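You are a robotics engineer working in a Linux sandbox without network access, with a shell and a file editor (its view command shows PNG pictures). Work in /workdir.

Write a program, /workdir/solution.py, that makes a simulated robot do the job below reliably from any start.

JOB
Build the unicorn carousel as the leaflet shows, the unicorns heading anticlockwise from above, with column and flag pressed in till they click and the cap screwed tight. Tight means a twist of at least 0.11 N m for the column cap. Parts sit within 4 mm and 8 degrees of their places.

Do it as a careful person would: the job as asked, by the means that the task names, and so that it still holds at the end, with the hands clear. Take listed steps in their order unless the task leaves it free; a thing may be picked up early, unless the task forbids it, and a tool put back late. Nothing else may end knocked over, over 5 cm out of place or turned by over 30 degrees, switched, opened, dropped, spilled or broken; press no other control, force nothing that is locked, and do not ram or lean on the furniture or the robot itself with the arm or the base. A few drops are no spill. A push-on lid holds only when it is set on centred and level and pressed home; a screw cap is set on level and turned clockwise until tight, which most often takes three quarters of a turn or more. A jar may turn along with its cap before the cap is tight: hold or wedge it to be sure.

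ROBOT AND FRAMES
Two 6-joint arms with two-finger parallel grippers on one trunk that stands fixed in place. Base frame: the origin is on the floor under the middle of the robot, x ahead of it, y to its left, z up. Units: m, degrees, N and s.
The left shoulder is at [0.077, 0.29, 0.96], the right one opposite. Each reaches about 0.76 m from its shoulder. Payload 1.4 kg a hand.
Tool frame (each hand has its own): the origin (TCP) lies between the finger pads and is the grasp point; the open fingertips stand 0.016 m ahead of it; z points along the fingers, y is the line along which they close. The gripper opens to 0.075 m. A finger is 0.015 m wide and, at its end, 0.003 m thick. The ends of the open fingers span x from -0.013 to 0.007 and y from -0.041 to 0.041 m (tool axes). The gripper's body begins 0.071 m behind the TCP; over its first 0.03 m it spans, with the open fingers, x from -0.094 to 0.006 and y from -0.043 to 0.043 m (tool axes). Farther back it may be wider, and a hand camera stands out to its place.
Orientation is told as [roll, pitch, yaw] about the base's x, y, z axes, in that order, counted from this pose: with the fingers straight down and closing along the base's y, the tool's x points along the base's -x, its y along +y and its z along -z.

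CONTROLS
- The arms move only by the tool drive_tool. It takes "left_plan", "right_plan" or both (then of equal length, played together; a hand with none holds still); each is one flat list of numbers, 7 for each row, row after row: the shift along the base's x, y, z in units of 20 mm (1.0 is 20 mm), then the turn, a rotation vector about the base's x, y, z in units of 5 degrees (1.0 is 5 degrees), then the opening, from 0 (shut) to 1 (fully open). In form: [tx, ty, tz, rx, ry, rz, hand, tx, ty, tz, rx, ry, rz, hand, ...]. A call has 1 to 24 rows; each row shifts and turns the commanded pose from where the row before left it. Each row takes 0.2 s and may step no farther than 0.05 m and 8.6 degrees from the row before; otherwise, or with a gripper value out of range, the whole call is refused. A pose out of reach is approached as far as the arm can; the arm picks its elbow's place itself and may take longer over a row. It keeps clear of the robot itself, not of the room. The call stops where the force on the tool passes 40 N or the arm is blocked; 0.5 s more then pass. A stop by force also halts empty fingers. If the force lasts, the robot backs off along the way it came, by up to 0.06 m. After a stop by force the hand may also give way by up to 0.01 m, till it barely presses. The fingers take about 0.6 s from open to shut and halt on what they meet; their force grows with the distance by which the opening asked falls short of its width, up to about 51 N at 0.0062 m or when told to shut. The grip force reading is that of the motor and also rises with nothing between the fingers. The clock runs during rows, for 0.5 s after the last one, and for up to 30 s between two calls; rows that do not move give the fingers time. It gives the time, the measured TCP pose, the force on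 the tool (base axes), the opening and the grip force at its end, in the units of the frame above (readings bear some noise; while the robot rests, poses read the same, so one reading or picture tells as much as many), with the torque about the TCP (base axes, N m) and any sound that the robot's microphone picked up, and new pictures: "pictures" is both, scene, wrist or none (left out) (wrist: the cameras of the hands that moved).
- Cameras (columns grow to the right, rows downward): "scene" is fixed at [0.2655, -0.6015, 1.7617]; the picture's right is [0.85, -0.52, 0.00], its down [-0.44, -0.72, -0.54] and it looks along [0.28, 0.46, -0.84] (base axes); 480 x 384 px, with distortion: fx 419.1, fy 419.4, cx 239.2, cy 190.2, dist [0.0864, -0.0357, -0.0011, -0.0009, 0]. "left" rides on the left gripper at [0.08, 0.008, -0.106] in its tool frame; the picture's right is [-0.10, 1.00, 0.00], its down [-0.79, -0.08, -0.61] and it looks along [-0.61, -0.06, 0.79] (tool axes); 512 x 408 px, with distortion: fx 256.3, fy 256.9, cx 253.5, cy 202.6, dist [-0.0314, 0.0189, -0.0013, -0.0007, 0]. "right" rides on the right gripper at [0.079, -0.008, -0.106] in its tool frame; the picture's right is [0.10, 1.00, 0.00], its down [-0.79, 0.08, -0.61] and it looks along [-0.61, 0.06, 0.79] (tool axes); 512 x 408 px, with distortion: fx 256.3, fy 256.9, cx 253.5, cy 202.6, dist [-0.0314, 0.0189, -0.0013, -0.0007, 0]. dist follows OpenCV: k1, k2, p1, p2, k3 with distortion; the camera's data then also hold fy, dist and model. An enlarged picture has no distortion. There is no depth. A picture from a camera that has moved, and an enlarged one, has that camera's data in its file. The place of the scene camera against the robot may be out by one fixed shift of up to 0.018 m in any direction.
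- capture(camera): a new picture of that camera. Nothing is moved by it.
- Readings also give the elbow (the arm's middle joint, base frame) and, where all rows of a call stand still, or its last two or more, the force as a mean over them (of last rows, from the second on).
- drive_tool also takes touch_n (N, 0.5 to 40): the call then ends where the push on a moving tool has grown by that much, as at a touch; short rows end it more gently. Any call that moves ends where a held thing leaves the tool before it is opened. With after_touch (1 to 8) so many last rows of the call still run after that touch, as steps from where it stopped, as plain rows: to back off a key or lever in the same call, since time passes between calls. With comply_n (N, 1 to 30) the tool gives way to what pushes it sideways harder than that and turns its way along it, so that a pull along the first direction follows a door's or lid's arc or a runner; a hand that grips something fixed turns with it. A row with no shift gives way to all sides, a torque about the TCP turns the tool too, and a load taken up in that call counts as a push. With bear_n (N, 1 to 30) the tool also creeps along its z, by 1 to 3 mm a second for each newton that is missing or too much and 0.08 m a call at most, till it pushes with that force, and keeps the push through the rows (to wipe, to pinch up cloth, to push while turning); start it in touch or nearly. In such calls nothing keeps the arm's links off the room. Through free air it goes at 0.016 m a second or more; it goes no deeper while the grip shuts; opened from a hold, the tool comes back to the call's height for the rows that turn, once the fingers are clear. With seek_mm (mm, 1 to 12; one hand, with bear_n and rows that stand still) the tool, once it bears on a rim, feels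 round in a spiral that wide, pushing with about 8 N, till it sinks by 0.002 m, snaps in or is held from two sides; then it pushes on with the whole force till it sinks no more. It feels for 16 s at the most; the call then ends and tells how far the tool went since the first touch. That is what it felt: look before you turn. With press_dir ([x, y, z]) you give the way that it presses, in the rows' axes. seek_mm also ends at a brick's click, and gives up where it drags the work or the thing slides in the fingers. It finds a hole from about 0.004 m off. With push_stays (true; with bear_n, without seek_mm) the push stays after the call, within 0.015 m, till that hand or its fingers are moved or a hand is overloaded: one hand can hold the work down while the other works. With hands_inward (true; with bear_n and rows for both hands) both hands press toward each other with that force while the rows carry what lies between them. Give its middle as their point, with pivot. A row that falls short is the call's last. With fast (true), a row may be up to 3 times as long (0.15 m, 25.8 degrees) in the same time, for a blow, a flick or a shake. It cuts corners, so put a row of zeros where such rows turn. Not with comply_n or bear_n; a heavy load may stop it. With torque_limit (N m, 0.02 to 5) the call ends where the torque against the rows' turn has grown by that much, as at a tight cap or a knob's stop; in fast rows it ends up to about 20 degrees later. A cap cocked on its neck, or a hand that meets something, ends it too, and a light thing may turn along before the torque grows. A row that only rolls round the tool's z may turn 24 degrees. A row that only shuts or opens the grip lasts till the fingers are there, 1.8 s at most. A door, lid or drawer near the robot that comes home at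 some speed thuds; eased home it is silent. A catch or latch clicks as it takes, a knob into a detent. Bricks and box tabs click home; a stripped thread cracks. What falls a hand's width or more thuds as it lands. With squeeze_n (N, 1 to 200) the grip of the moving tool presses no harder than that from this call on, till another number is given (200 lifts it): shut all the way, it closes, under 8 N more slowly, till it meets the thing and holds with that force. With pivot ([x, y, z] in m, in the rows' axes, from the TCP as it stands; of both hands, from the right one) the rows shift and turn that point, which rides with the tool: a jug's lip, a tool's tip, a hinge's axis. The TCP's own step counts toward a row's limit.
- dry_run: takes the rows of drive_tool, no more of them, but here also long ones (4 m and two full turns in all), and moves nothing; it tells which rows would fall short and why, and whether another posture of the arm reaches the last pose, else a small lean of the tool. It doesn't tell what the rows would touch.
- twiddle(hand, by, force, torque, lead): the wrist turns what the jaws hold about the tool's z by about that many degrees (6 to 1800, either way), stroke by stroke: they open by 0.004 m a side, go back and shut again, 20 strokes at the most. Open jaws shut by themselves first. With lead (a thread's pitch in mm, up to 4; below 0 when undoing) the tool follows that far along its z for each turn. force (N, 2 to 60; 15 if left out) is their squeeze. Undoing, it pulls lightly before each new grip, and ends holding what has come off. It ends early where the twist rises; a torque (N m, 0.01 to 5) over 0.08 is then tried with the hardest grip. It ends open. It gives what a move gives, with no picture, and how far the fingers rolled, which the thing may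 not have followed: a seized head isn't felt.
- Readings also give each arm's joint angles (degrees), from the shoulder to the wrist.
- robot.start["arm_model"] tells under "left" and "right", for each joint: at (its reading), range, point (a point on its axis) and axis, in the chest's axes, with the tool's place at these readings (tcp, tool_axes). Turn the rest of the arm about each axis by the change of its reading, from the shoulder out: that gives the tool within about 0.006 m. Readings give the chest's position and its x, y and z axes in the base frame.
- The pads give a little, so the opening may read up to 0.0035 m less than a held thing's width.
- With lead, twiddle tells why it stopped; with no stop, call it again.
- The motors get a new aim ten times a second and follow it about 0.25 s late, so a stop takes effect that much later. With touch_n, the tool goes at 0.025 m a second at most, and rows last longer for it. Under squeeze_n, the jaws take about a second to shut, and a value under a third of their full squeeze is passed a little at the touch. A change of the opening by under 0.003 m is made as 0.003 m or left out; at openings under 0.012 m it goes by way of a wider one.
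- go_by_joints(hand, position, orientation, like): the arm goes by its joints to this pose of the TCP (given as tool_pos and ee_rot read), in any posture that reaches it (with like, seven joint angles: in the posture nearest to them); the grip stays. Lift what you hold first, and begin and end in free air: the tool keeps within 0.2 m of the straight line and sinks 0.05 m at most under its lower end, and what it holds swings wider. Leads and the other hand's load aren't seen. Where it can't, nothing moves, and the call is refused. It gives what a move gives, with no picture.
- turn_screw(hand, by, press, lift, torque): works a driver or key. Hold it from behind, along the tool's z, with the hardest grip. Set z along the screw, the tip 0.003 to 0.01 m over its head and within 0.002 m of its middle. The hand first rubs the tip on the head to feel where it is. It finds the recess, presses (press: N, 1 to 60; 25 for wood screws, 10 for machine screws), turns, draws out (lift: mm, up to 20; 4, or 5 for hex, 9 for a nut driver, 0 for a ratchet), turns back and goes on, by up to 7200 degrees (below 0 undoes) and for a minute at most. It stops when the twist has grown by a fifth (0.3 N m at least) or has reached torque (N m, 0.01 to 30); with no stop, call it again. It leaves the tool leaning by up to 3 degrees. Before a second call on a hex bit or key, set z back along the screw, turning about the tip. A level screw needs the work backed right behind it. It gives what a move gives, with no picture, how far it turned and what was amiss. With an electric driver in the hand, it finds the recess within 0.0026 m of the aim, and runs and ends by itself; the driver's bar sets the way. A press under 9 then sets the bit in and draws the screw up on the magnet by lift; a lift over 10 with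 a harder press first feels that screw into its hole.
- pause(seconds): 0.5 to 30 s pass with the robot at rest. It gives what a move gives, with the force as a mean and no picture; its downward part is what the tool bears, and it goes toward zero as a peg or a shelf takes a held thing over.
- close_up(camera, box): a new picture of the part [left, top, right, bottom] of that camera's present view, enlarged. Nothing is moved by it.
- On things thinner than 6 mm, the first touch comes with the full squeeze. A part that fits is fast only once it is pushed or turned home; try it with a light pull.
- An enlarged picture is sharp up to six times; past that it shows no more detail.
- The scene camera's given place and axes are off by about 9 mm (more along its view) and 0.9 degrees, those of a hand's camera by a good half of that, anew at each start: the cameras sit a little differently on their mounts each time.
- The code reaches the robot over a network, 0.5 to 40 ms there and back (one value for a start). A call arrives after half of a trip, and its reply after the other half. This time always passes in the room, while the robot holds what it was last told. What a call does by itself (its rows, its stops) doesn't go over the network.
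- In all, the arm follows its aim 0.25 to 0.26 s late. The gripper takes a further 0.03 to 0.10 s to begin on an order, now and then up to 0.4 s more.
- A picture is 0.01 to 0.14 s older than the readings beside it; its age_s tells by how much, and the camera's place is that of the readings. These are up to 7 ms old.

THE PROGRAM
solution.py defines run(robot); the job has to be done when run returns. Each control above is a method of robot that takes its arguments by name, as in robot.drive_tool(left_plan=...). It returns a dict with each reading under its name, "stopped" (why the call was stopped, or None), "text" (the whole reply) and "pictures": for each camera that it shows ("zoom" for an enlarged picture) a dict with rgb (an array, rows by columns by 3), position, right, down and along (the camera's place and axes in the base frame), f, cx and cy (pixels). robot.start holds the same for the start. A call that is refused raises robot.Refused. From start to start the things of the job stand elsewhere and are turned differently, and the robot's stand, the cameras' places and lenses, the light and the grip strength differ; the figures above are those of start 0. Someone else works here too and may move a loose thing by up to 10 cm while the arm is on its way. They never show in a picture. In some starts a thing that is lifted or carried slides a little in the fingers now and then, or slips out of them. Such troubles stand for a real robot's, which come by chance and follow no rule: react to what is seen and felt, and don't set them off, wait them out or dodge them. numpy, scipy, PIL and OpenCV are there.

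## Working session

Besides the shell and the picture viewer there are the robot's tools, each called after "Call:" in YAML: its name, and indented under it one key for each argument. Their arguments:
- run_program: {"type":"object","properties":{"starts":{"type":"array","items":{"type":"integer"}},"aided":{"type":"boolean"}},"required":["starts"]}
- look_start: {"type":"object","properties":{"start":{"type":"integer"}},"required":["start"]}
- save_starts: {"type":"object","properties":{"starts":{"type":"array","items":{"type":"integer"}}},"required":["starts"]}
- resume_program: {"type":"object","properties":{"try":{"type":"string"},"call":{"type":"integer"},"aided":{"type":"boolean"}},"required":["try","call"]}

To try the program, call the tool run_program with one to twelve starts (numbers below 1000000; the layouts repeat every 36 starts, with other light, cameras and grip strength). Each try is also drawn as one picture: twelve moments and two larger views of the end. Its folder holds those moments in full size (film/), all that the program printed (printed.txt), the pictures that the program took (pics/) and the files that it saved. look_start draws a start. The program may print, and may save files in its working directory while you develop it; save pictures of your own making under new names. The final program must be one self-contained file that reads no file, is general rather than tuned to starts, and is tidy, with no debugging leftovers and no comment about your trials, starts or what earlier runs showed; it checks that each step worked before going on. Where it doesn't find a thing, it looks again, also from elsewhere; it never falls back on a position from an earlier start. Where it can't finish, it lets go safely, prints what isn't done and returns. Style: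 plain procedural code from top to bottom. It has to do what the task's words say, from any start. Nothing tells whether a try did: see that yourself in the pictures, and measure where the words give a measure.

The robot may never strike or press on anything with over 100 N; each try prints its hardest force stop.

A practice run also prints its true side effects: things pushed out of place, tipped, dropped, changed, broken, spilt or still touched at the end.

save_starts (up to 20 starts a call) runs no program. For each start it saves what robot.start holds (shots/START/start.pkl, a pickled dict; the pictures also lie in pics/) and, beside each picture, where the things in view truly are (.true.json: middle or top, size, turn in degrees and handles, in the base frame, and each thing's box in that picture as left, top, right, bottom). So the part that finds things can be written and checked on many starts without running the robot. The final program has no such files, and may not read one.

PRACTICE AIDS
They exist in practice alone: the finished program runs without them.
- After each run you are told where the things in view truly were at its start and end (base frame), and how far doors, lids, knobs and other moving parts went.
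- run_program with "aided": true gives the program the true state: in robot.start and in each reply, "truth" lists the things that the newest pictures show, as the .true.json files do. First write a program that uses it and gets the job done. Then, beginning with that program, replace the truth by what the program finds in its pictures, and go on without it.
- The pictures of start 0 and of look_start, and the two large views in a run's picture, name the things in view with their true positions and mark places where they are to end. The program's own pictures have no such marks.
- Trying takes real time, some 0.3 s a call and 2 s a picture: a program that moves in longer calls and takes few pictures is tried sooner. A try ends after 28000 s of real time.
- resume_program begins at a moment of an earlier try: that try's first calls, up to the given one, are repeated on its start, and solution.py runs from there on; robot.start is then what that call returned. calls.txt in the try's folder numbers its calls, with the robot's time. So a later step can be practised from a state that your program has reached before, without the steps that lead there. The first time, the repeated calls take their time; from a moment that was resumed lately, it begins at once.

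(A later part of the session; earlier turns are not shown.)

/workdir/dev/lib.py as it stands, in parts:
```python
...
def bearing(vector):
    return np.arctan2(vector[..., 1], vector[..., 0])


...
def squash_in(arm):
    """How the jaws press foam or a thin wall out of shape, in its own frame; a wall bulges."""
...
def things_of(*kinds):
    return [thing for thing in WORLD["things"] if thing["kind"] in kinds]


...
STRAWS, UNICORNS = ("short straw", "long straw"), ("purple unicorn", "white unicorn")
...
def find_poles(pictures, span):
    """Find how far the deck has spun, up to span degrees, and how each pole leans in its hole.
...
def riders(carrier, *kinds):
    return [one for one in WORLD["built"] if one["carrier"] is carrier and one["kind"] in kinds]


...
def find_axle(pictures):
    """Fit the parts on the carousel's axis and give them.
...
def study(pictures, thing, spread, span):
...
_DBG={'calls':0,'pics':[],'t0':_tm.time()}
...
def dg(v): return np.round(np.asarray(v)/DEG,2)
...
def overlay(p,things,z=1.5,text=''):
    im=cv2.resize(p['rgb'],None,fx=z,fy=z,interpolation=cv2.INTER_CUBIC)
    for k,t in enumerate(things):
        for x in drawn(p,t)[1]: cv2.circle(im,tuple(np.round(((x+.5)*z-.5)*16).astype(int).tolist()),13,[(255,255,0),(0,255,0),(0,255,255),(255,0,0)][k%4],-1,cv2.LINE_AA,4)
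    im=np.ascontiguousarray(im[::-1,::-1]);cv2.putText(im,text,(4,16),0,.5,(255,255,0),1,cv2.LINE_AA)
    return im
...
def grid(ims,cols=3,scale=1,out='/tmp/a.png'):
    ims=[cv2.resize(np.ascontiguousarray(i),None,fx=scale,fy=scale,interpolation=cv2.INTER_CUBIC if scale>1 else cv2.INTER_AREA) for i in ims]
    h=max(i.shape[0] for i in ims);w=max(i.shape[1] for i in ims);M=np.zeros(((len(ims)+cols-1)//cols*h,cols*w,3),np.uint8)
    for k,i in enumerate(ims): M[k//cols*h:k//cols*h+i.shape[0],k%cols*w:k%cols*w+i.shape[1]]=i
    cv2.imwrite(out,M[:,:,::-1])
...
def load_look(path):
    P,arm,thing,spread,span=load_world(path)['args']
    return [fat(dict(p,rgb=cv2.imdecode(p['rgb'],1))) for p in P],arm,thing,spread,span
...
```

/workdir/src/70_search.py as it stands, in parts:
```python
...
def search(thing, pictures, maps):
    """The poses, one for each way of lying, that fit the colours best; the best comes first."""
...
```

View /tmp/a.png

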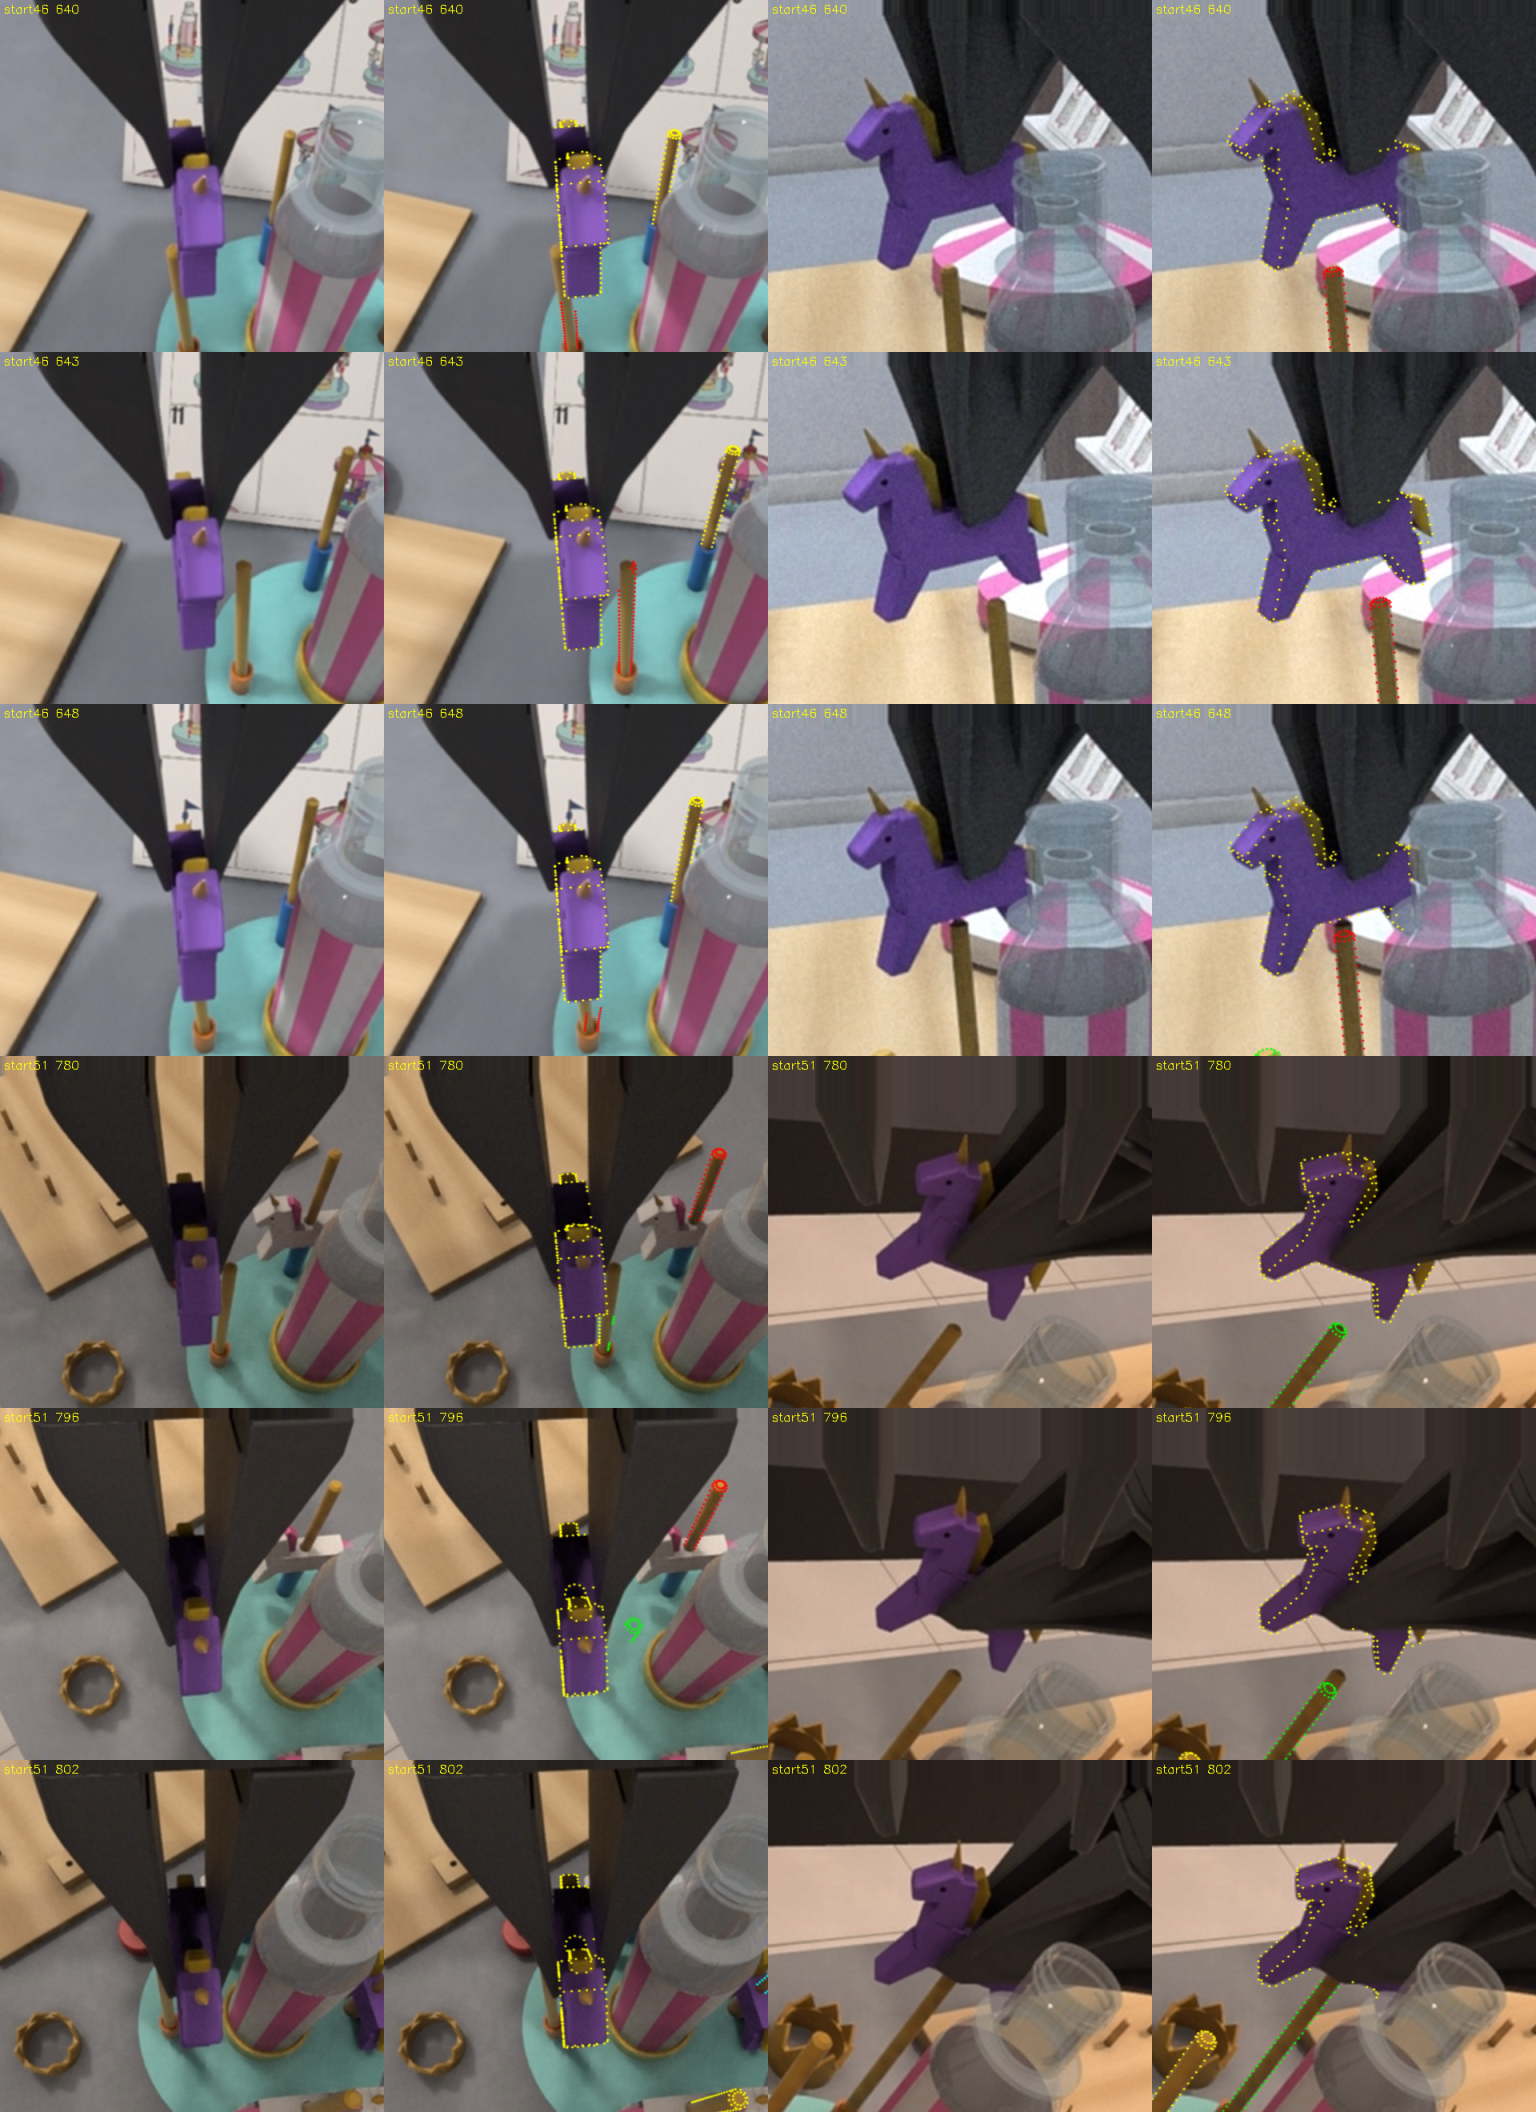

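```bash
cd /workdir && cat src/60_vision.py
```

```text
# ------------------------------------------------------------------------------ fitting outlines

SLIDE = 110


def snap(arm, centre=None, radius=1.0):
    """An undistorted picture from the hand's camera, enlarged round a point if one is given."""
    camera, lens, size = tool_now(arm) @ arm["mount"], arm["lens"], arm["size"]
    local = 0.4 * UP if centre is None else carry(inv(camera), centre)
    span = 2 * max(radius, 0.07) * lens["f"] * norm(local) / local[2] ** 2
    half = size / 2 * np.clip(span / size[1], 1 / 6, 1)
    middle = np.clip(local[:2] / local[2] * lens["f"] + [lens["cx"], lens["cy"]], half, size - half)
    corners = np.r_[middle - half, middle + half].tolist()
    told = WORLD["robot"].close_up(camera=arm["side"], box=corners)["pictures"]["zoom"]
    own = moved_balls(tool_now(arm), hand_balls(arm["width"])[:IN_VIEW])
    picture = {"rgb": told["rgb"], "f": told["f"], "centre": np.array([told["cx"], told["cy"]]),
               "pose": camera, "arm": arm, "scale": told["f"] / norm(local),
               "smooth": cv2.GaussianBlur(told["rgb"].astype(np.float32), (0, 0), 0.8),
               "hands": np.r_[own, arm_balls(other(arm), posture(other(arm)), other(arm)["width"])],
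               "loads": [one["held"] for one in WORLD["arms"] if one["held"]]}
    snapped(picture, told)  #D
    return picture


def pixels(picture, points):
    local = carry(inv(picture["pose"]), points)
    return local[..., :2] / np.maximum(local[..., 2:], MM) * picture["f"] + picture["centre"]


def rays(picture, spots):
    flat = (np.asarray(spots, float) - picture["centre"]) / picture["f"]
    return unit(np.insert(flat, 2, 1, axis=-1)) @ picture["pose"][:3, :3].T


def on_level(picture, spots, height):
    """Where the rays through these pixels meet a level plane."""
    eye, along = picture["pose"][:3, 3], rays(picture, spots)
    return eye + along * (height - eye[2]) / np.minimum(along[..., 2:], -0.01)


def hidden_by_shape(shape, points, eye):
    """Which points, in the shape's frame, it hides from the eye."""
    way, hidden = eye - points, np.zeros(len(points), bool)
    with np.errstate(all="ignore"):
        for cx, cy, r0, z0, r1, z1 in shape["faces"]:
            x, y = points[:, 0] - cx, points[:, 1] - cy
            if abs(z1 - z0) < 1e-6:
                t = (z0 - points[:, 2]) / way[:, 2]
                r = np.hypot(x + t * way[:, 0], y + t * way[:, 1])
                hidden |= (t > 0) & (t < 1) & ((r - r0) * (r - r1) < 0)
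                continue
            slope = (r1 - r0) / (z1 - z0)
            r, growth = r0 + slope * (points[:, 2] - z0), slope * way[:, 2]
            a = way[:, 0] ** 2 + way[:, 1] ** 2 - growth ** 2
            b = x * way[:, 0] + y * way[:, 1] - r * growth
            root = np.sqrt(b * b - a * (x * x + y * y - r * r))
            for t in ((-b - root) / a, (-b + root) / a):
                z = points[:, 2] + t * way[:, 2]
                hidden |= (t > 0) & (t < 1) & ((z - z0) * (z - z1) < 0)
        for planes in shape["blocks"]:
            rate = way @ planes[:, :3].T + 1e-12
            t = (planes[:, 3] - 0.2 * MM - points @ planes[:, :3].T) / rate
            hidden |= np.where(rate < 0, t, 0).max(1) < np.where(rate > 0, t, 1).min(1)
    return hidden


def hidden_by_balls(spheres, points, eye):
    way, centres = points - eye, spheres[:, :3] - eye
    length, dots = np.sum(way ** 2, axis=-1)[..., None], way @ centres.T
    t = np.clip(dots / length, 0, 1)
    return (np.sum(centres ** 2, axis=1) - 2 * t * dots + t * t * length
            < spheres[:, 3] ** 2).any(-1)


def hidden_by_solids(things, points, eyes):
    """A rough test for many eyes at once; gives a row for each eye."""
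    hidden = np.zeros((len(eyes), len(points)), bool)
    for thing in things:
        back = inv(thing["pose"])
        origins = carry(back, eyes)[:, None]
        way = carry(back, points) - origins + 1e-9
        for solid in thing["shape"]["solids"]:
            start, half = origins - solid[:3], solid[3:6] + solid[6] * np.array([1, 1, 0])
            low, high = (-half - start) / way, (half - start) / way
            enter = np.minimum(low, high).max(-1).clip(0)
            leave = np.maximum(low, high).min(-1).clip(None, 0.98)
            hit = enter < leave
            if solid[6]:
                t = -np.sum(start[..., :2] * way[..., :2], -1) / np.sum(way[..., :2] ** 2, -1)
                nearest = start + np.clip(t, enter, leave)[..., None] * way
                hit &= norm(nearest[..., :2], axis=-1) < solid[6]
            hidden |= hit
    return hidden


def hidden_by_things(things, points, eye):
    hidden = np.zeros(len(points), bool)
    for thing in things:
        bound = np.r_[middle_of(thing), thing["shape"]["radius"]][None]
        near = hidden_by_balls(bound, points, eye) & ~hidden
        if near.any():
            back = inv(thing["pose"] @ thing.get("squash", np.eye(4)))
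            hidden[near] = hidden_by_shape(thing["shape"], carry(back, points[near]),
                                           carry(back, eye))
    return hidden


def outline(shape, eye, gap):
    """Points and tangents of the edges that the shape shows to the eye, in its own frame."""
    rows = []
    for cx, cy, r, z, out, up in shape["rims"]:
        count = int(np.clip(2 * np.pi * r / gap, 12, 120))
        c, s = [f(np.arange(count) * 2 * np.pi / count) for f in (np.cos, np.sin)]
        rows.append(np.c_[cx + r * c, cy + r * s, z + 0 * c, -s, c, 0 * c,
                          out * c, out * s, up + 0 * c])
    lines = [np.r_[ends, 0, 0, 0] for ends in shape["lines"]]
    for cx, cy, r0, z0, r1, z1 in shape["faces"]:
        if z1 - z0 > 2 * MM:
            slope = (r1 - r0) / (z1 - z0)
            cosine = (r0 + slope * (eye[2] - z0)) / (np.hypot(eye[0] - cx, eye[1] - cy) + 1e-9)
            for sign in (1, -1) if abs(cosine) < 0.95 else ():
                angle = bearing(eye - [cx, cy, 0]) + sign * np.arccos(cosine)
                c, s = np.cos(angle), np.sin(angle)
                lines.append(np.array([cx + r0 * c, cy + r0 * s, z0,
                                       cx + r1 * c, cy + r1 * s, z1, c, s, -slope]))
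    for row in lines:
        way = row[3:6] - row[:3]
        count = int(np.clip(norm(way) / gap, 1, 60))
        points = row[:3] + way * (np.arange(count)[:, None] + 0.5) / count
        rows.append(np.c_[points, np.tile(np.r_[unit(way), row[6:]], (count, 1))])
    rows = np.concatenate(rows)
    rows = rows[~hidden_by_shape(shape, rows[:, :3] + 0.25 * MM * rows[:, 6:], eye)]
    return rows[:, :3], rows[:, 3:6]


def projected(picture, thing):
    """The points of a thing's outline: in its frame, in the picture, and their normals there."""
    squash, eye = thing.get("squash", np.eye(4)), picture["pose"][:3, 3]
    pose = thing["pose"] @ squash
    gap = 5 * norm(middle_of(thing) - eye) / picture["f"]
    local, tangents = outline(thing["shape"], carry(inv(pose), eye), gap)
    spots = pixels(picture, carry(pose, local))
    along = unit(pixels(picture, carry(pose, local + 1e-4 * tangents)) - spots)
    return carry(squash, local), spots, along @ [[0, 1], [-1, 0]]


def drawn(picture, thing):
    """Like projected(), but only what nothing else hides.

    A standing pole is also left out close to a held part, whose edges would be taken for its tip.
    """
    local, spots, normals = projected(picture, thing)
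    points, eye = carry(thing["pose"], local), picture["pose"][:3, 3]
    keep = (spots > 4).all(1) & (spots < np.array(picture["rgb"].shape[1::-1]) - 5).all(1)
    keep &= ~hidden_by_balls(picture["hands"], points, eye)
    for load in picture["loads"] if thing["kind"] == "pole" and thing["placed"] else ():
        veil = moved_balls(load["pose"], load["shape"]["balls"] + [0, 0, 0, 3.5 * MM])
        keep &= ~hidden_by_balls(veil, points, eye)
    others = [one for one in all_but(thing, thing.get("original")) if one.get("sure")]
    keep[keep] = ~hidden_by_things(others, points[keep] + 0.3 * MM * unit(eye - points[keep]), eye)
    return local[keep], spots[keep], normals[keep]


def sample(image, spots):
    return cv2.remap(image, *spots.astype(np.float32).transpose(2, 0, 1), cv2.INTER_LINEAR,
                     borderMode=cv2.BORDER_REPLICATE)


def edge_maps(picture):
    """How much there is of an edge at each pixel, for twelve directions; with a margin of SLIDE."""
    if "edges" not in picture:
        gx, gy = [cv2.Sobel(picture["smooth"], -1, *way, scale=0.125) for way in ((1, 0), (0, 1))]
        xx, xy, yy = (gx * gx).sum(2), (gx * gy).sum(2), (gy * gy).sum(2)
        maps = []
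        for angle in np.arange(12) * np.pi / 12:
            c, s = float(np.cos(angle)), float(np.sin(angle))
            share = (xx * c * c + 2 * xy * c * s + yy * s * s) / (xx + yy + 25)
            maps.append(np.pad(cv2.GaussianBlur(share ** 3, (0, 0), 1.3), SLIDE))
        picture["edges"] = np.array(maps)
    return picture["edges"]


def directions(normals):
    return np.round(bearing(normals) * 12 / np.pi).astype(int) % 12


def best_slide(picture, things, doubt):
    """The shift in pixels that lays the outlines of things, which may be off by doubt, best."""
    scale = picture["f"] / norm(middle_of(things[-1]) - picture["pose"][:3, 3])
    reach = int(np.clip(doubt * scale, 2, SLIDE))
    size, away = 2 * reach + 1, np.linspace(-1, 1, 2 * reach + 1) ** 2
    scores, maps = np.full((size, size), 1e-6, np.float32), edge_maps(picture)
    for thing in things:
        _, spots, normals = drawn(picture, thing)
        for (x, y), way in zip(np.round(spots).astype(int) + SLIDE - reach, directions(normals)):
            scores += maps[way, y:y + size, x:x + size]
    scores *= 1 - 0.12 * (away + away[:, None])
    return np.array(np.unravel_index(scores.argmax(), scores.shape))[::-1] - reach


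def find_edges(picture, thing, reach, slide=0):
    """For each point of the outline, the three strongest edges across it."""
    local, spots, normals = drawn(picture, thing)
    if len(local) < 5:
        return None
    steps = np.arange(-reach - 1, reach + 1.01, 0.5)
    across = (spots + slide)[:, None] + steps[:, None] * normals[:, None]
    along = normals[:, None, ::-1] * [1, -1]
    profile = sum(sample(picture["smooth"], across + k * along) for k in (-1, 0, 1)) / 3
    slope = cv2.GaussianBlur(norm(profile[:, 2:] - profile[:, :-2], axis=2), (5, 1), 1)
    before, here, after = slope[:, :-2], slope[:, 1:-1], slope[:, 2:]
    peaks = np.where((here > before) & (here >= after), here, 0)
    top = np.arange(len(local))[:, None], np.argsort(-peaks, axis=1)[:, :3]
    offsets = steps[2:-2] + 0.25 * (before - after) / np.minimum(before - 2 * here + after, -1e-6)
    power = peaks[top]
    found = power > np.maximum(2.5, 0.2 * power[:, :1])
    levels = np.where(found, offsets[top], 1e3) + np.sum(normals * (spots + slide), 1)[:, None]
    return {"picture": picture, "thing": thing, "local": local, "normals": normals,
            "levels": levels, "power": power * found, "slide": slide}


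def misfit(cue, slide=0):
    """How far each point of the outline lies from its nearest edge, and how strong that is."""
    spots = pixels(cue["picture"], carry(cue["thing"]["pose"], cue["local"])) + slide
    errors = np.sum(cue["normals"] * spots, 1)[:, None] - cue["levels"]
    nearest = np.arange(len(errors)), abs(errors).argmin(1)
    return errors[nearest], cue["power"][nearest]


def near(subject, shifts, turns, pose=None, reference=None):
    """A belief that a thing or camera has a pose, maybe relative to another, within mm and deg."""
    spread = np.r_[np.broadcast_to(shifts, 3) * MM, np.broadcast_to(turns, 3) * DEG]
    return subject, reference, subject["pose"].copy() if pose is None else pose, spread


def improve(cues, beliefs, scale):
    """One Gauss-Newton step on the poses that the beliefs are about; gives the information."""
    free = list({id(belief[0]): belief[0] for belief in beliefs}.values())
    slots = {id(one): slice(6 * i, 6 * i + 6) for i, one in enumerate(free)}
    rows, errors = [], []

    def add(error, blocks):
        row = np.zeros((len(error), 6 * len(free)))
        for one, block in blocks:
            if id(one) in slots:
                row[:, slots[id(one)]] = block
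        rows.append(row)
        errors.append(error)

    for cue in cues:
        picture, thing, normals = cue["picture"], cue["thing"], cue["normals"]
        error, power = misfit(cue, cue["slide"])
        weight = (np.sqrt(np.minimum(power / 12, 1) * min(1, 80 / len(error)))
                  / (1 + (error / scale) ** 2))
        error = error - np.sum(normals * cue["slide"], 1)
        cue["slide"] = 0
        points = carry(thing["pose"], cue["local"])
        local = carry(inv(picture["pose"]), points)
        pull = np.c_[normals, -np.sum(normals * local[:, :2], 1) / local[:, 2]]
        pull = pull * (weight * picture["f"] / local[:, 2])[:, None] @ picture["pose"][:3, :3].T
        add(weight * error, [(one, sign * np.c_[pull, np.cross(points - one["pose"][:3, 3], pull)])
                             for one, sign in ((thing, 1), (picture, -1))])
    for subject, reference, pose, spread in beliefs:
        expected = pose if reference is None else reference["pose"] @ pose
        own = np.kron(np.eye(2), expected[:3, :3].T) / spread[:, None]
        blocks = [(subject, own)]
        if reference is not None:
            lever = np.eye(6)
            lever[:3, 3:] = np.cross(np.eye(3), expected[:3, 3] - reference["pose"][:3, 3]).T
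            blocks.append((reference, -own @ lever))
        add(own @ difference(subject["pose"], expected), blocks)
    matrix = np.concatenate(rows)
    information = matrix.T @ matrix
    step = -np.linalg.solve(information, matrix.T @ np.concatenate(errors))
    for one in free:
        one["pose"] = nudged(one["pose"], step[slots[id(one)]])
    return information


def fit(pictures, searches, beliefs):
    """Lay outlines on the pictures' edges. searches: groups of things and how far off each may be.

    Each thing's "match" then tells, for each picture, the share of its outline that fits.
    """
    things, cues = [thing for group, _ in searches for thing in group], []
    for picture, (group, doubt) in itertools.product(pictures, searches):
        slide = best_slide(picture, group, doubt) if doubt else 0
        cues += [find_edges(picture, thing, 8, slide) for thing in group]
    for reach, scales in ((0, (5, 5, 4)), (8, (4, 3, 2)), (5, (2, 1.5, 1)), (3, (0.8, 0.8))):
        if reach:
            cues = [find_edges(picture, thing, reach) for picture in pictures for thing in things]
        for scale in scales:
            information = improve([cue for cue in cues if cue], beliefs, scale)
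    for i, thing in enumerate(things):
        own = cues[i::len(things)]
        thing["match"] = np.array([np.mean(abs(misfit(cue)[0]) < 1.2) if cue else 0 for cue in own])
        thing["points"] = np.array([len(cue["local"]) if cue else 0 for cue in own])
    fitted(pictures, things, cues)  #D
    return information


def share_of(things, which=slice(None)):
    """The share of these things' outlines that lay on edges in some pictures of the last fit."""
    return (sum(np.sum((thing["match"] * thing["points"])[which]) for thing in things)
            / (sum(np.sum(thing["points"][which]) for thing in things) + 10))
```

```bash
cd /workdir && grep -n "^def " src/70_search.py && sed -n '1,75p' src/70_search.py && python3 - <<'E'
import re
s=open('/workdir/src/70_search.py').read()
for n in ('colour_share','refine','refit'):
    m=re.search(r'^def '+n+r'\(.*?(?=^def |\Z)',s,re.S|re.M);print(m.group(0))
E
```

```text
11:def coloured(picture, colour, lenience=0.0):
21:def uncovered(picture, things, boards):
37:def evidence(pictures, thing, decoys=()):
52:def support(pictures, maps, shape, poses):
67:def resting(shape, rest, rows):
76:def search(thing, pictures, maps):
106:def variants(thing, pose):
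113:def refine(thing, pictures, guesses, doubt=4 * MM, spread=(15, 10), lead=0.0):
135:def refit(thing, pictures, doubt=4 * MM, spread=(15, 10)):
148:def ground_under(points):
161:def ground_gap(shape, pose):
168:def lay_down(thing, pictures):
179:def colour_share(pictures, thing):
191:def recognise(thing, pictures):
218:def nearer_arm(point):
222:def views_of(thing, margin=0.015):
235:def survey(arms, xs, ys, count):
248:def survey_table():
254:def is_there(thing):
261:def spot(thing, pictures):
274:def locate(thing):
284:def best_pictures(pictures, thing, count=5):
288:def find_large(kind, pictures):
304:def find_small(kind, pictures):
313:def stock_boards(pictures):
340:def find_base():
368:def take_stock():
# ------------------------------------------------------------------------------- finding things

# Ranges of hue and saturation and the least brightness, with the table's grey as 1.
COLOURS = {"purple": (250, 295, 0.33, 1, 0.45), "teal": (140, 185, 0.18, 1, 0.6),
           "blue": (200, 235, 0.4, 1, 0.4), "red": (345, 9, 0.35, 1, 0.5),
           "orange": (9, 29, 0.64, 1, 0.5), "gold": (30, 55, 0.64, 1, 0.4),
           "brass": (31, 55, 0.55, 1, 0.35), "wood": (22, 50, 0.3, 0.68, 0.7),
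           "pink": (310, 350, 0.25, 0.8, 0.6), "white": (0, 359.99, 0, 0.27, 1.25)}


def coloured(picture, colour, lenience=0.0):
    if "hsv" not in picture:
        picture["hsv"] = cv2.split(cv2.cvtColor(picture["smooth"] / picture["arm"]["grey"],
                                                cv2.COLOR_RGB2HSV))
    hue, saturation, value = picture["hsv"]
    first, last, dull, vivid, dark = COLOURS[colour]
    return (((hue - first) % 360 <= (last - first) % 360) & (saturation >= dull - lenience)
            & (saturation <= vivid) & (value > dark - 2.5 * lenience))


def uncovered(picture, things, boards):
    """A mask of the picture that is 0 where the hands or these things are."""
    mask = np.ones(picture["rgb"].shape[:2], np.uint8)
    hands = moved_balls(inv(picture["pose"]), picture["hands"])
    for (x, y, z, radius) in hands[hands[:, 2] > 0.02]:
        spot = np.array([x, y]) / z * picture["f"] + picture["centre"]
        cv2.circle(mask, np.int32(spot).tolist(), int(1.1 * radius / z * picture["f"]), 0, -1)
    for thing in things:
        for solid in thing["shape"]["solids"][thing["kind"].endswith("board") and not boards:]:
            points = carry(thing["pose"], corners_of(solid))
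            if carry(inv(picture["pose"]), points)[:, 2].max() > 0.02:
                hull = cv2.convexHull(np.int32(pixels(picture, points).clip(-9000, 9000)))
                cv2.fillConvexPoly(mask, hull, 0)
    return cv2.erode(mask, np.ones((5, 5)))


def evidence(pictures, thing, decoys=()):
    """For each picture and colour of the thing: 1 where it shows, -1 where not, 0 if in doubt."""
    known = [one for one in all_but(thing) if one["sure"]] + list(decoys)
    maps = []
    for picture in pictures:
        free = uncovered(picture, known, thing["kind"] == "board")
        blur = max(1, MM * picture["scale"])
        maps.append([])
        for colour, _ in thing["shape"]["paint"]:
            value = np.maximum(2.0 * coloured(picture, colour), coloured(picture, "white")) - 1
            value = cv2.dilate(np.float32(value), np.ones((2 * round(blur) + 1,) * 2)) * free
            maps[-1].append(np.pad(cv2.GaussianBlur(value, (0, 0), 1.3 * blur), 1))
    return maps


def support(pictures, maps, shape, poses):
    """For each pose and picture, how well the colours agree, from -1 to 1."""
    def values(picture, image, points):
        return sample(image, pixels(picture, carry(poses, points)) + 1)

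    scores = []
    for picture, images in zip(pictures, maps):
        means = [values(picture, image, points).mean(1)
                 for image, (_, points) in zip(images, shape["paint"])]
        scores.append(0.5 * means[0] + 0.5 * np.mean(means, axis=0))
        if "surround" in shape:
            scores[-1] -= values(picture, images[0], shape["surround"] * MM).clip(0).mean(1)
    return np.array(scores).T


def resting(shape, rest, rows):
    """Poses on the table. Rows are x, y, lift, yaw and two tilts."""
    x, y, lift, yaw, roll, pitch = rows.T
    poses = (shift(x, y) @ turn(X, roll) @ turn(Y, pitch) @ turn(Z, yaw) @ turn(X, rest * DEG)
             @ shift(*-shape["paint"][0][1].mean(0)))
    poses[:, 2, 3] += TABLE + abs(lift) - carry(poses, shape["corners"])[..., 2].min(1)
    return poses


def colour_share(pictures, thing):
    """Of a thing's coloured points that nothing else hides, the share that shows its colour."""
    others, hits = [one for one in all_but(thing) if one["sure"]], [0]
    for picture, (colour, local) in itertools.product(pictures, thing["shape"]["paint"]):
        points, eye = carry(thing["pose"], local), picture["pose"][:3, 3]
        seen = ~(hidden_by_balls(picture["hands"], points, eye)
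                 | hidden_by_things(others, points, eye))
        shown = sample(np.float32(coloured(picture, colour, 0.1)), pixels(picture, points)[None])
        hits.extend(shown[0, seen])
    return np.mean(hits)



def refine(thing, pictures, guesses, doubt=4 * MM, spread=(15, 10), lead=0.0):
    """Fit the outline from each guess and keep the best; gives the share of it that fits.

    The first guess has a lead over the others.
    """
    if thing["shape"].get("level"):
        spread = (20, 20, 1), (0.3, 0.3, 10)
    cameras, found = [picture["pose"] for picture in pictures], []
    draw, _DBG["draw"] = _DBG.get("draw"), 0  #D
    for thing["pose"] in guesses:
        fit(pictures, [([thing], doubt)],
            [near(thing, *spread)] + [near(picture, 0.8, 0.15) for picture in pictures])
        share = share_of([thing])
        found.append((share + 0.4 * colour_share(pictures, thing) + lead * (not found),
                      share, thing["pose"]))
        for picture, camera in zip(pictures, cameras):
            picture["pose"] = camera
    _, share, thing["pose"] = max(found, key=lambda option: option[0])
    _DBG["draw"] = draw; fitted(pictures, [thing], None)  #D
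    return share



def refit(thing, pictures, doubt=4 * MM, spread=(15, 10)):
    """Fit a thing that may have come to lean a little; a pole is also tried along its length."""
    shape = thing["shape"]
    foot = shape["corners"][carry(thing["pose"], shape["corners"])[:, 2].argmin()]
    share = refine(thing, pictures, tipped(thing["pose"], foot, 4, 12), doubt, spread, 0.1)
    if thing["kind"] != "pole":
        return share
    lowest = min(ground_gap(shape, thing["pose"]), 0) - 5 * MM
    guesses = [pose for pose in thing["pose"] @ shift(z=np.r_[0:55:9, -9:-55:-9] * MM)
               if ground_gap(shape, pose) > lowest]
    return refine(thing, pictures, guesses, 2 * MM, spread, 0.03)
```

```bash
cd /workdir && python3 - <<'E'
import re
s=open('/workdir/dev/debug.py').read()
for n in ('looked','load_look','overlay','grid'):
    m=re.search(r'^def '+n+r'\(.*?(?=^def |\Z)',s,re.S|re.M);print(m.group(0) if m else n)
E
ls -d runs/*/looks | head -50 | tr '\n' ' '; df -h /workdir | tail -1; grep -n "rod_scores" src/*
```

```text
def looked(pictures,arm,thing,spread,span):
    if not _DBG.get('looks'): return
    _os.makedirs('looks',exist_ok=True);shapes=bare()
    P=[dict(slim(p),rgb=cv2.imencode('.jpg',p['rgb'],[cv2.IMWRITE_JPEG_QUALITY,97])[1]) for p in pictures]
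    keep(f"looks/{_DBG['calls']:04d}",dict(arms=WORLD['arms'],things=WORLD['things'],extra=dict(built=WORLD.get('built',[])),args=(P,arm,thing,spread,span)))
    for t,s in zip(WORLD['things'],shapes): t['shape']=s

def load_look(path):
    P,arm,thing,spread,span=load_world(path)['args']
    return [fat(dict(p,rgb=cv2.imdecode(p['rgb'],1))) for p in P],arm,thing,spread,span

def overlay(p,things,z=1.5,text=''):
    im=cv2.resize(p['rgb'],None,fx=z,fy=z,interpolation=cv2.INTER_CUBIC)
    for k,t in enumerate(things):
        for x in drawn(p,t)[1]: cv2.circle(im,tuple(np.round(((x+.5)*z-.5)*16).astype(int).tolist()),13,[(255,255,0),(0,255,0),(0,255,255),(255,0,0)][k%4],-1,cv2.LINE_AA,4)
    im=np.ascontiguousarray(im[::-1,::-1]);cv2.putText(im,text,(4,16),0,.5,(255,255,0),1,cv2.LINE_AA)
    return im

def grid(ims,cols=3,scale=1,out='/tmp/a.png'):
    ims=[cv2.resize(np.ascontiguousarray(i),None,fx=scale,fy=scale,interpolation=cv2.INTER_CUBIC if scale>1 else cv2.INTER_AREA) for i in ims]
    h=max(i.shape[0] for i in ims);w=max(i.shape[1] for i in ims);M=np.zeros(((len(ims)+cols-1)//cols*h,cols*w,3),np.uint8)
    for k,i in enumerate(ims): M[k//cols*h:k//cols*h+i.shape[0],k%cols*w:k%cols*w+i.shape[1]]=i
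    cv2.imwrite(out,M[:,:,::-1])

runs/031_start5/looks runs/033_start5/looks runs/038_start5/looks runs/039_start5/looks runs/041_start5/looks runs/042_start5/looks runs/043_start5/looks runs/061_start5/looks runs/062_start5/looks runs/064_start6/looks runs/064_start8/looks runs/064_start9/looks runs/065_start4/looks runs/065_start7/looks runs/065_start8/looks runs/067_start10/looks runs/067_start12/looks runs/067_start13/looks runs/067_start15/looks runs/068_start12/looks runs/068_start13/looks runs/068_start16/looks runs/068_start17/looks runs/068_start18/looks runs/069_start11/looks runs/069_start15/looks runs/069_start18/looks runs/069_start19/looks runs/069_start2/looks runs/069_start4/looks runs/070_start11/looks runs/070_start18/looks runs/071_start38/looks runs/071_start46/looks runs/071_start47/looks runs/071_start50/looks runs/071_start51/looks runs/071_start54/looks /dev/vda        252G  8.2G   73G  11% /
src/80_handling.py:198:            totals += rod_scores(picture, {"shape": SHAPES["hole"], "pose": foot}, moves)
src/80_handling.py:202:            scores = sum(rod_scores(picture, one, motions) for picture in pictures
src/80_handling.py:214:def rod_scores(picture, thing, motions):
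src/80_handling.py:355:    scores = sum(np.log(2 + rod_scores(picture, thing, motions)) for picture in pictures)
```

```bash
cd /workdir && cat > dev/p1.py <<'E'
import sys,os
from lib import *
from lib import _DBG
import lib
_DBG['draw']=0;_DBG['looks']=0;lib.say=print
r,n=sys.argv[1].split(':')
P,arm,thing,spread,span=load_look(f'/workdir/runs/{r}/looks/{int(n):04d}.pkl')
for p in P: p['loads']=[thing]
thing['squash']=squash_in(arm) if arm['held'] else np.eye(4)
deck=things_of('deck')[0];poles=riders(deck,'pole');st=[o for p in poles for o in riders(p,*STRAWS)]
ims=[]
def show(t):
    print(t,'yaw',dg(bearing(deck['pose'][:3,0])))
    for p in P: ims.append(overlay(p,[deck]+poles+st,1.6,t))
y0=bearing(deck['pose'][:3,0]);print(dg(y0))
find_axle(P);show('axle')
find_poles(P,span);show('poles')
study(P,thing,spread,span);show('study')
grid(ims,2,1)
E
./py p1.py 071_start46:643
```

```text
17.59
  axle 0.79 0.83 [353 367] base [ 0.2 -0.3  0.9][ 0.02  0.01 -0.  ] cam [ 1.2 -1.2 -1.5][ 0.33  0.08 -0.19] deck [0.1  0.04]
axle yaw 14.64
  spin found 3 [502. 493. 447. 154.]
poles yaw 17.64
  axle 0.77 0.82 [370 367] base [ 0.  -0.   0.8][ 0.01  0.01 -0.01] cam [ 0.2 -0.8 -0.8][0.19 0.04 0.01] deck [0.21 0.07]
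  spin found 2 [492. 490. 443. 164.]
look purple unicorn [0.63 0.68] [143 137] [ 0.2 -0.1 -0.2][-0.38 -0.42  0.38]
  poles 0.88[-0.1 -0.1] 0.83[-0.   0.3] 0.81[2.9 1. ] 0.80[0.3 0.2]
study yaw 17.99
```

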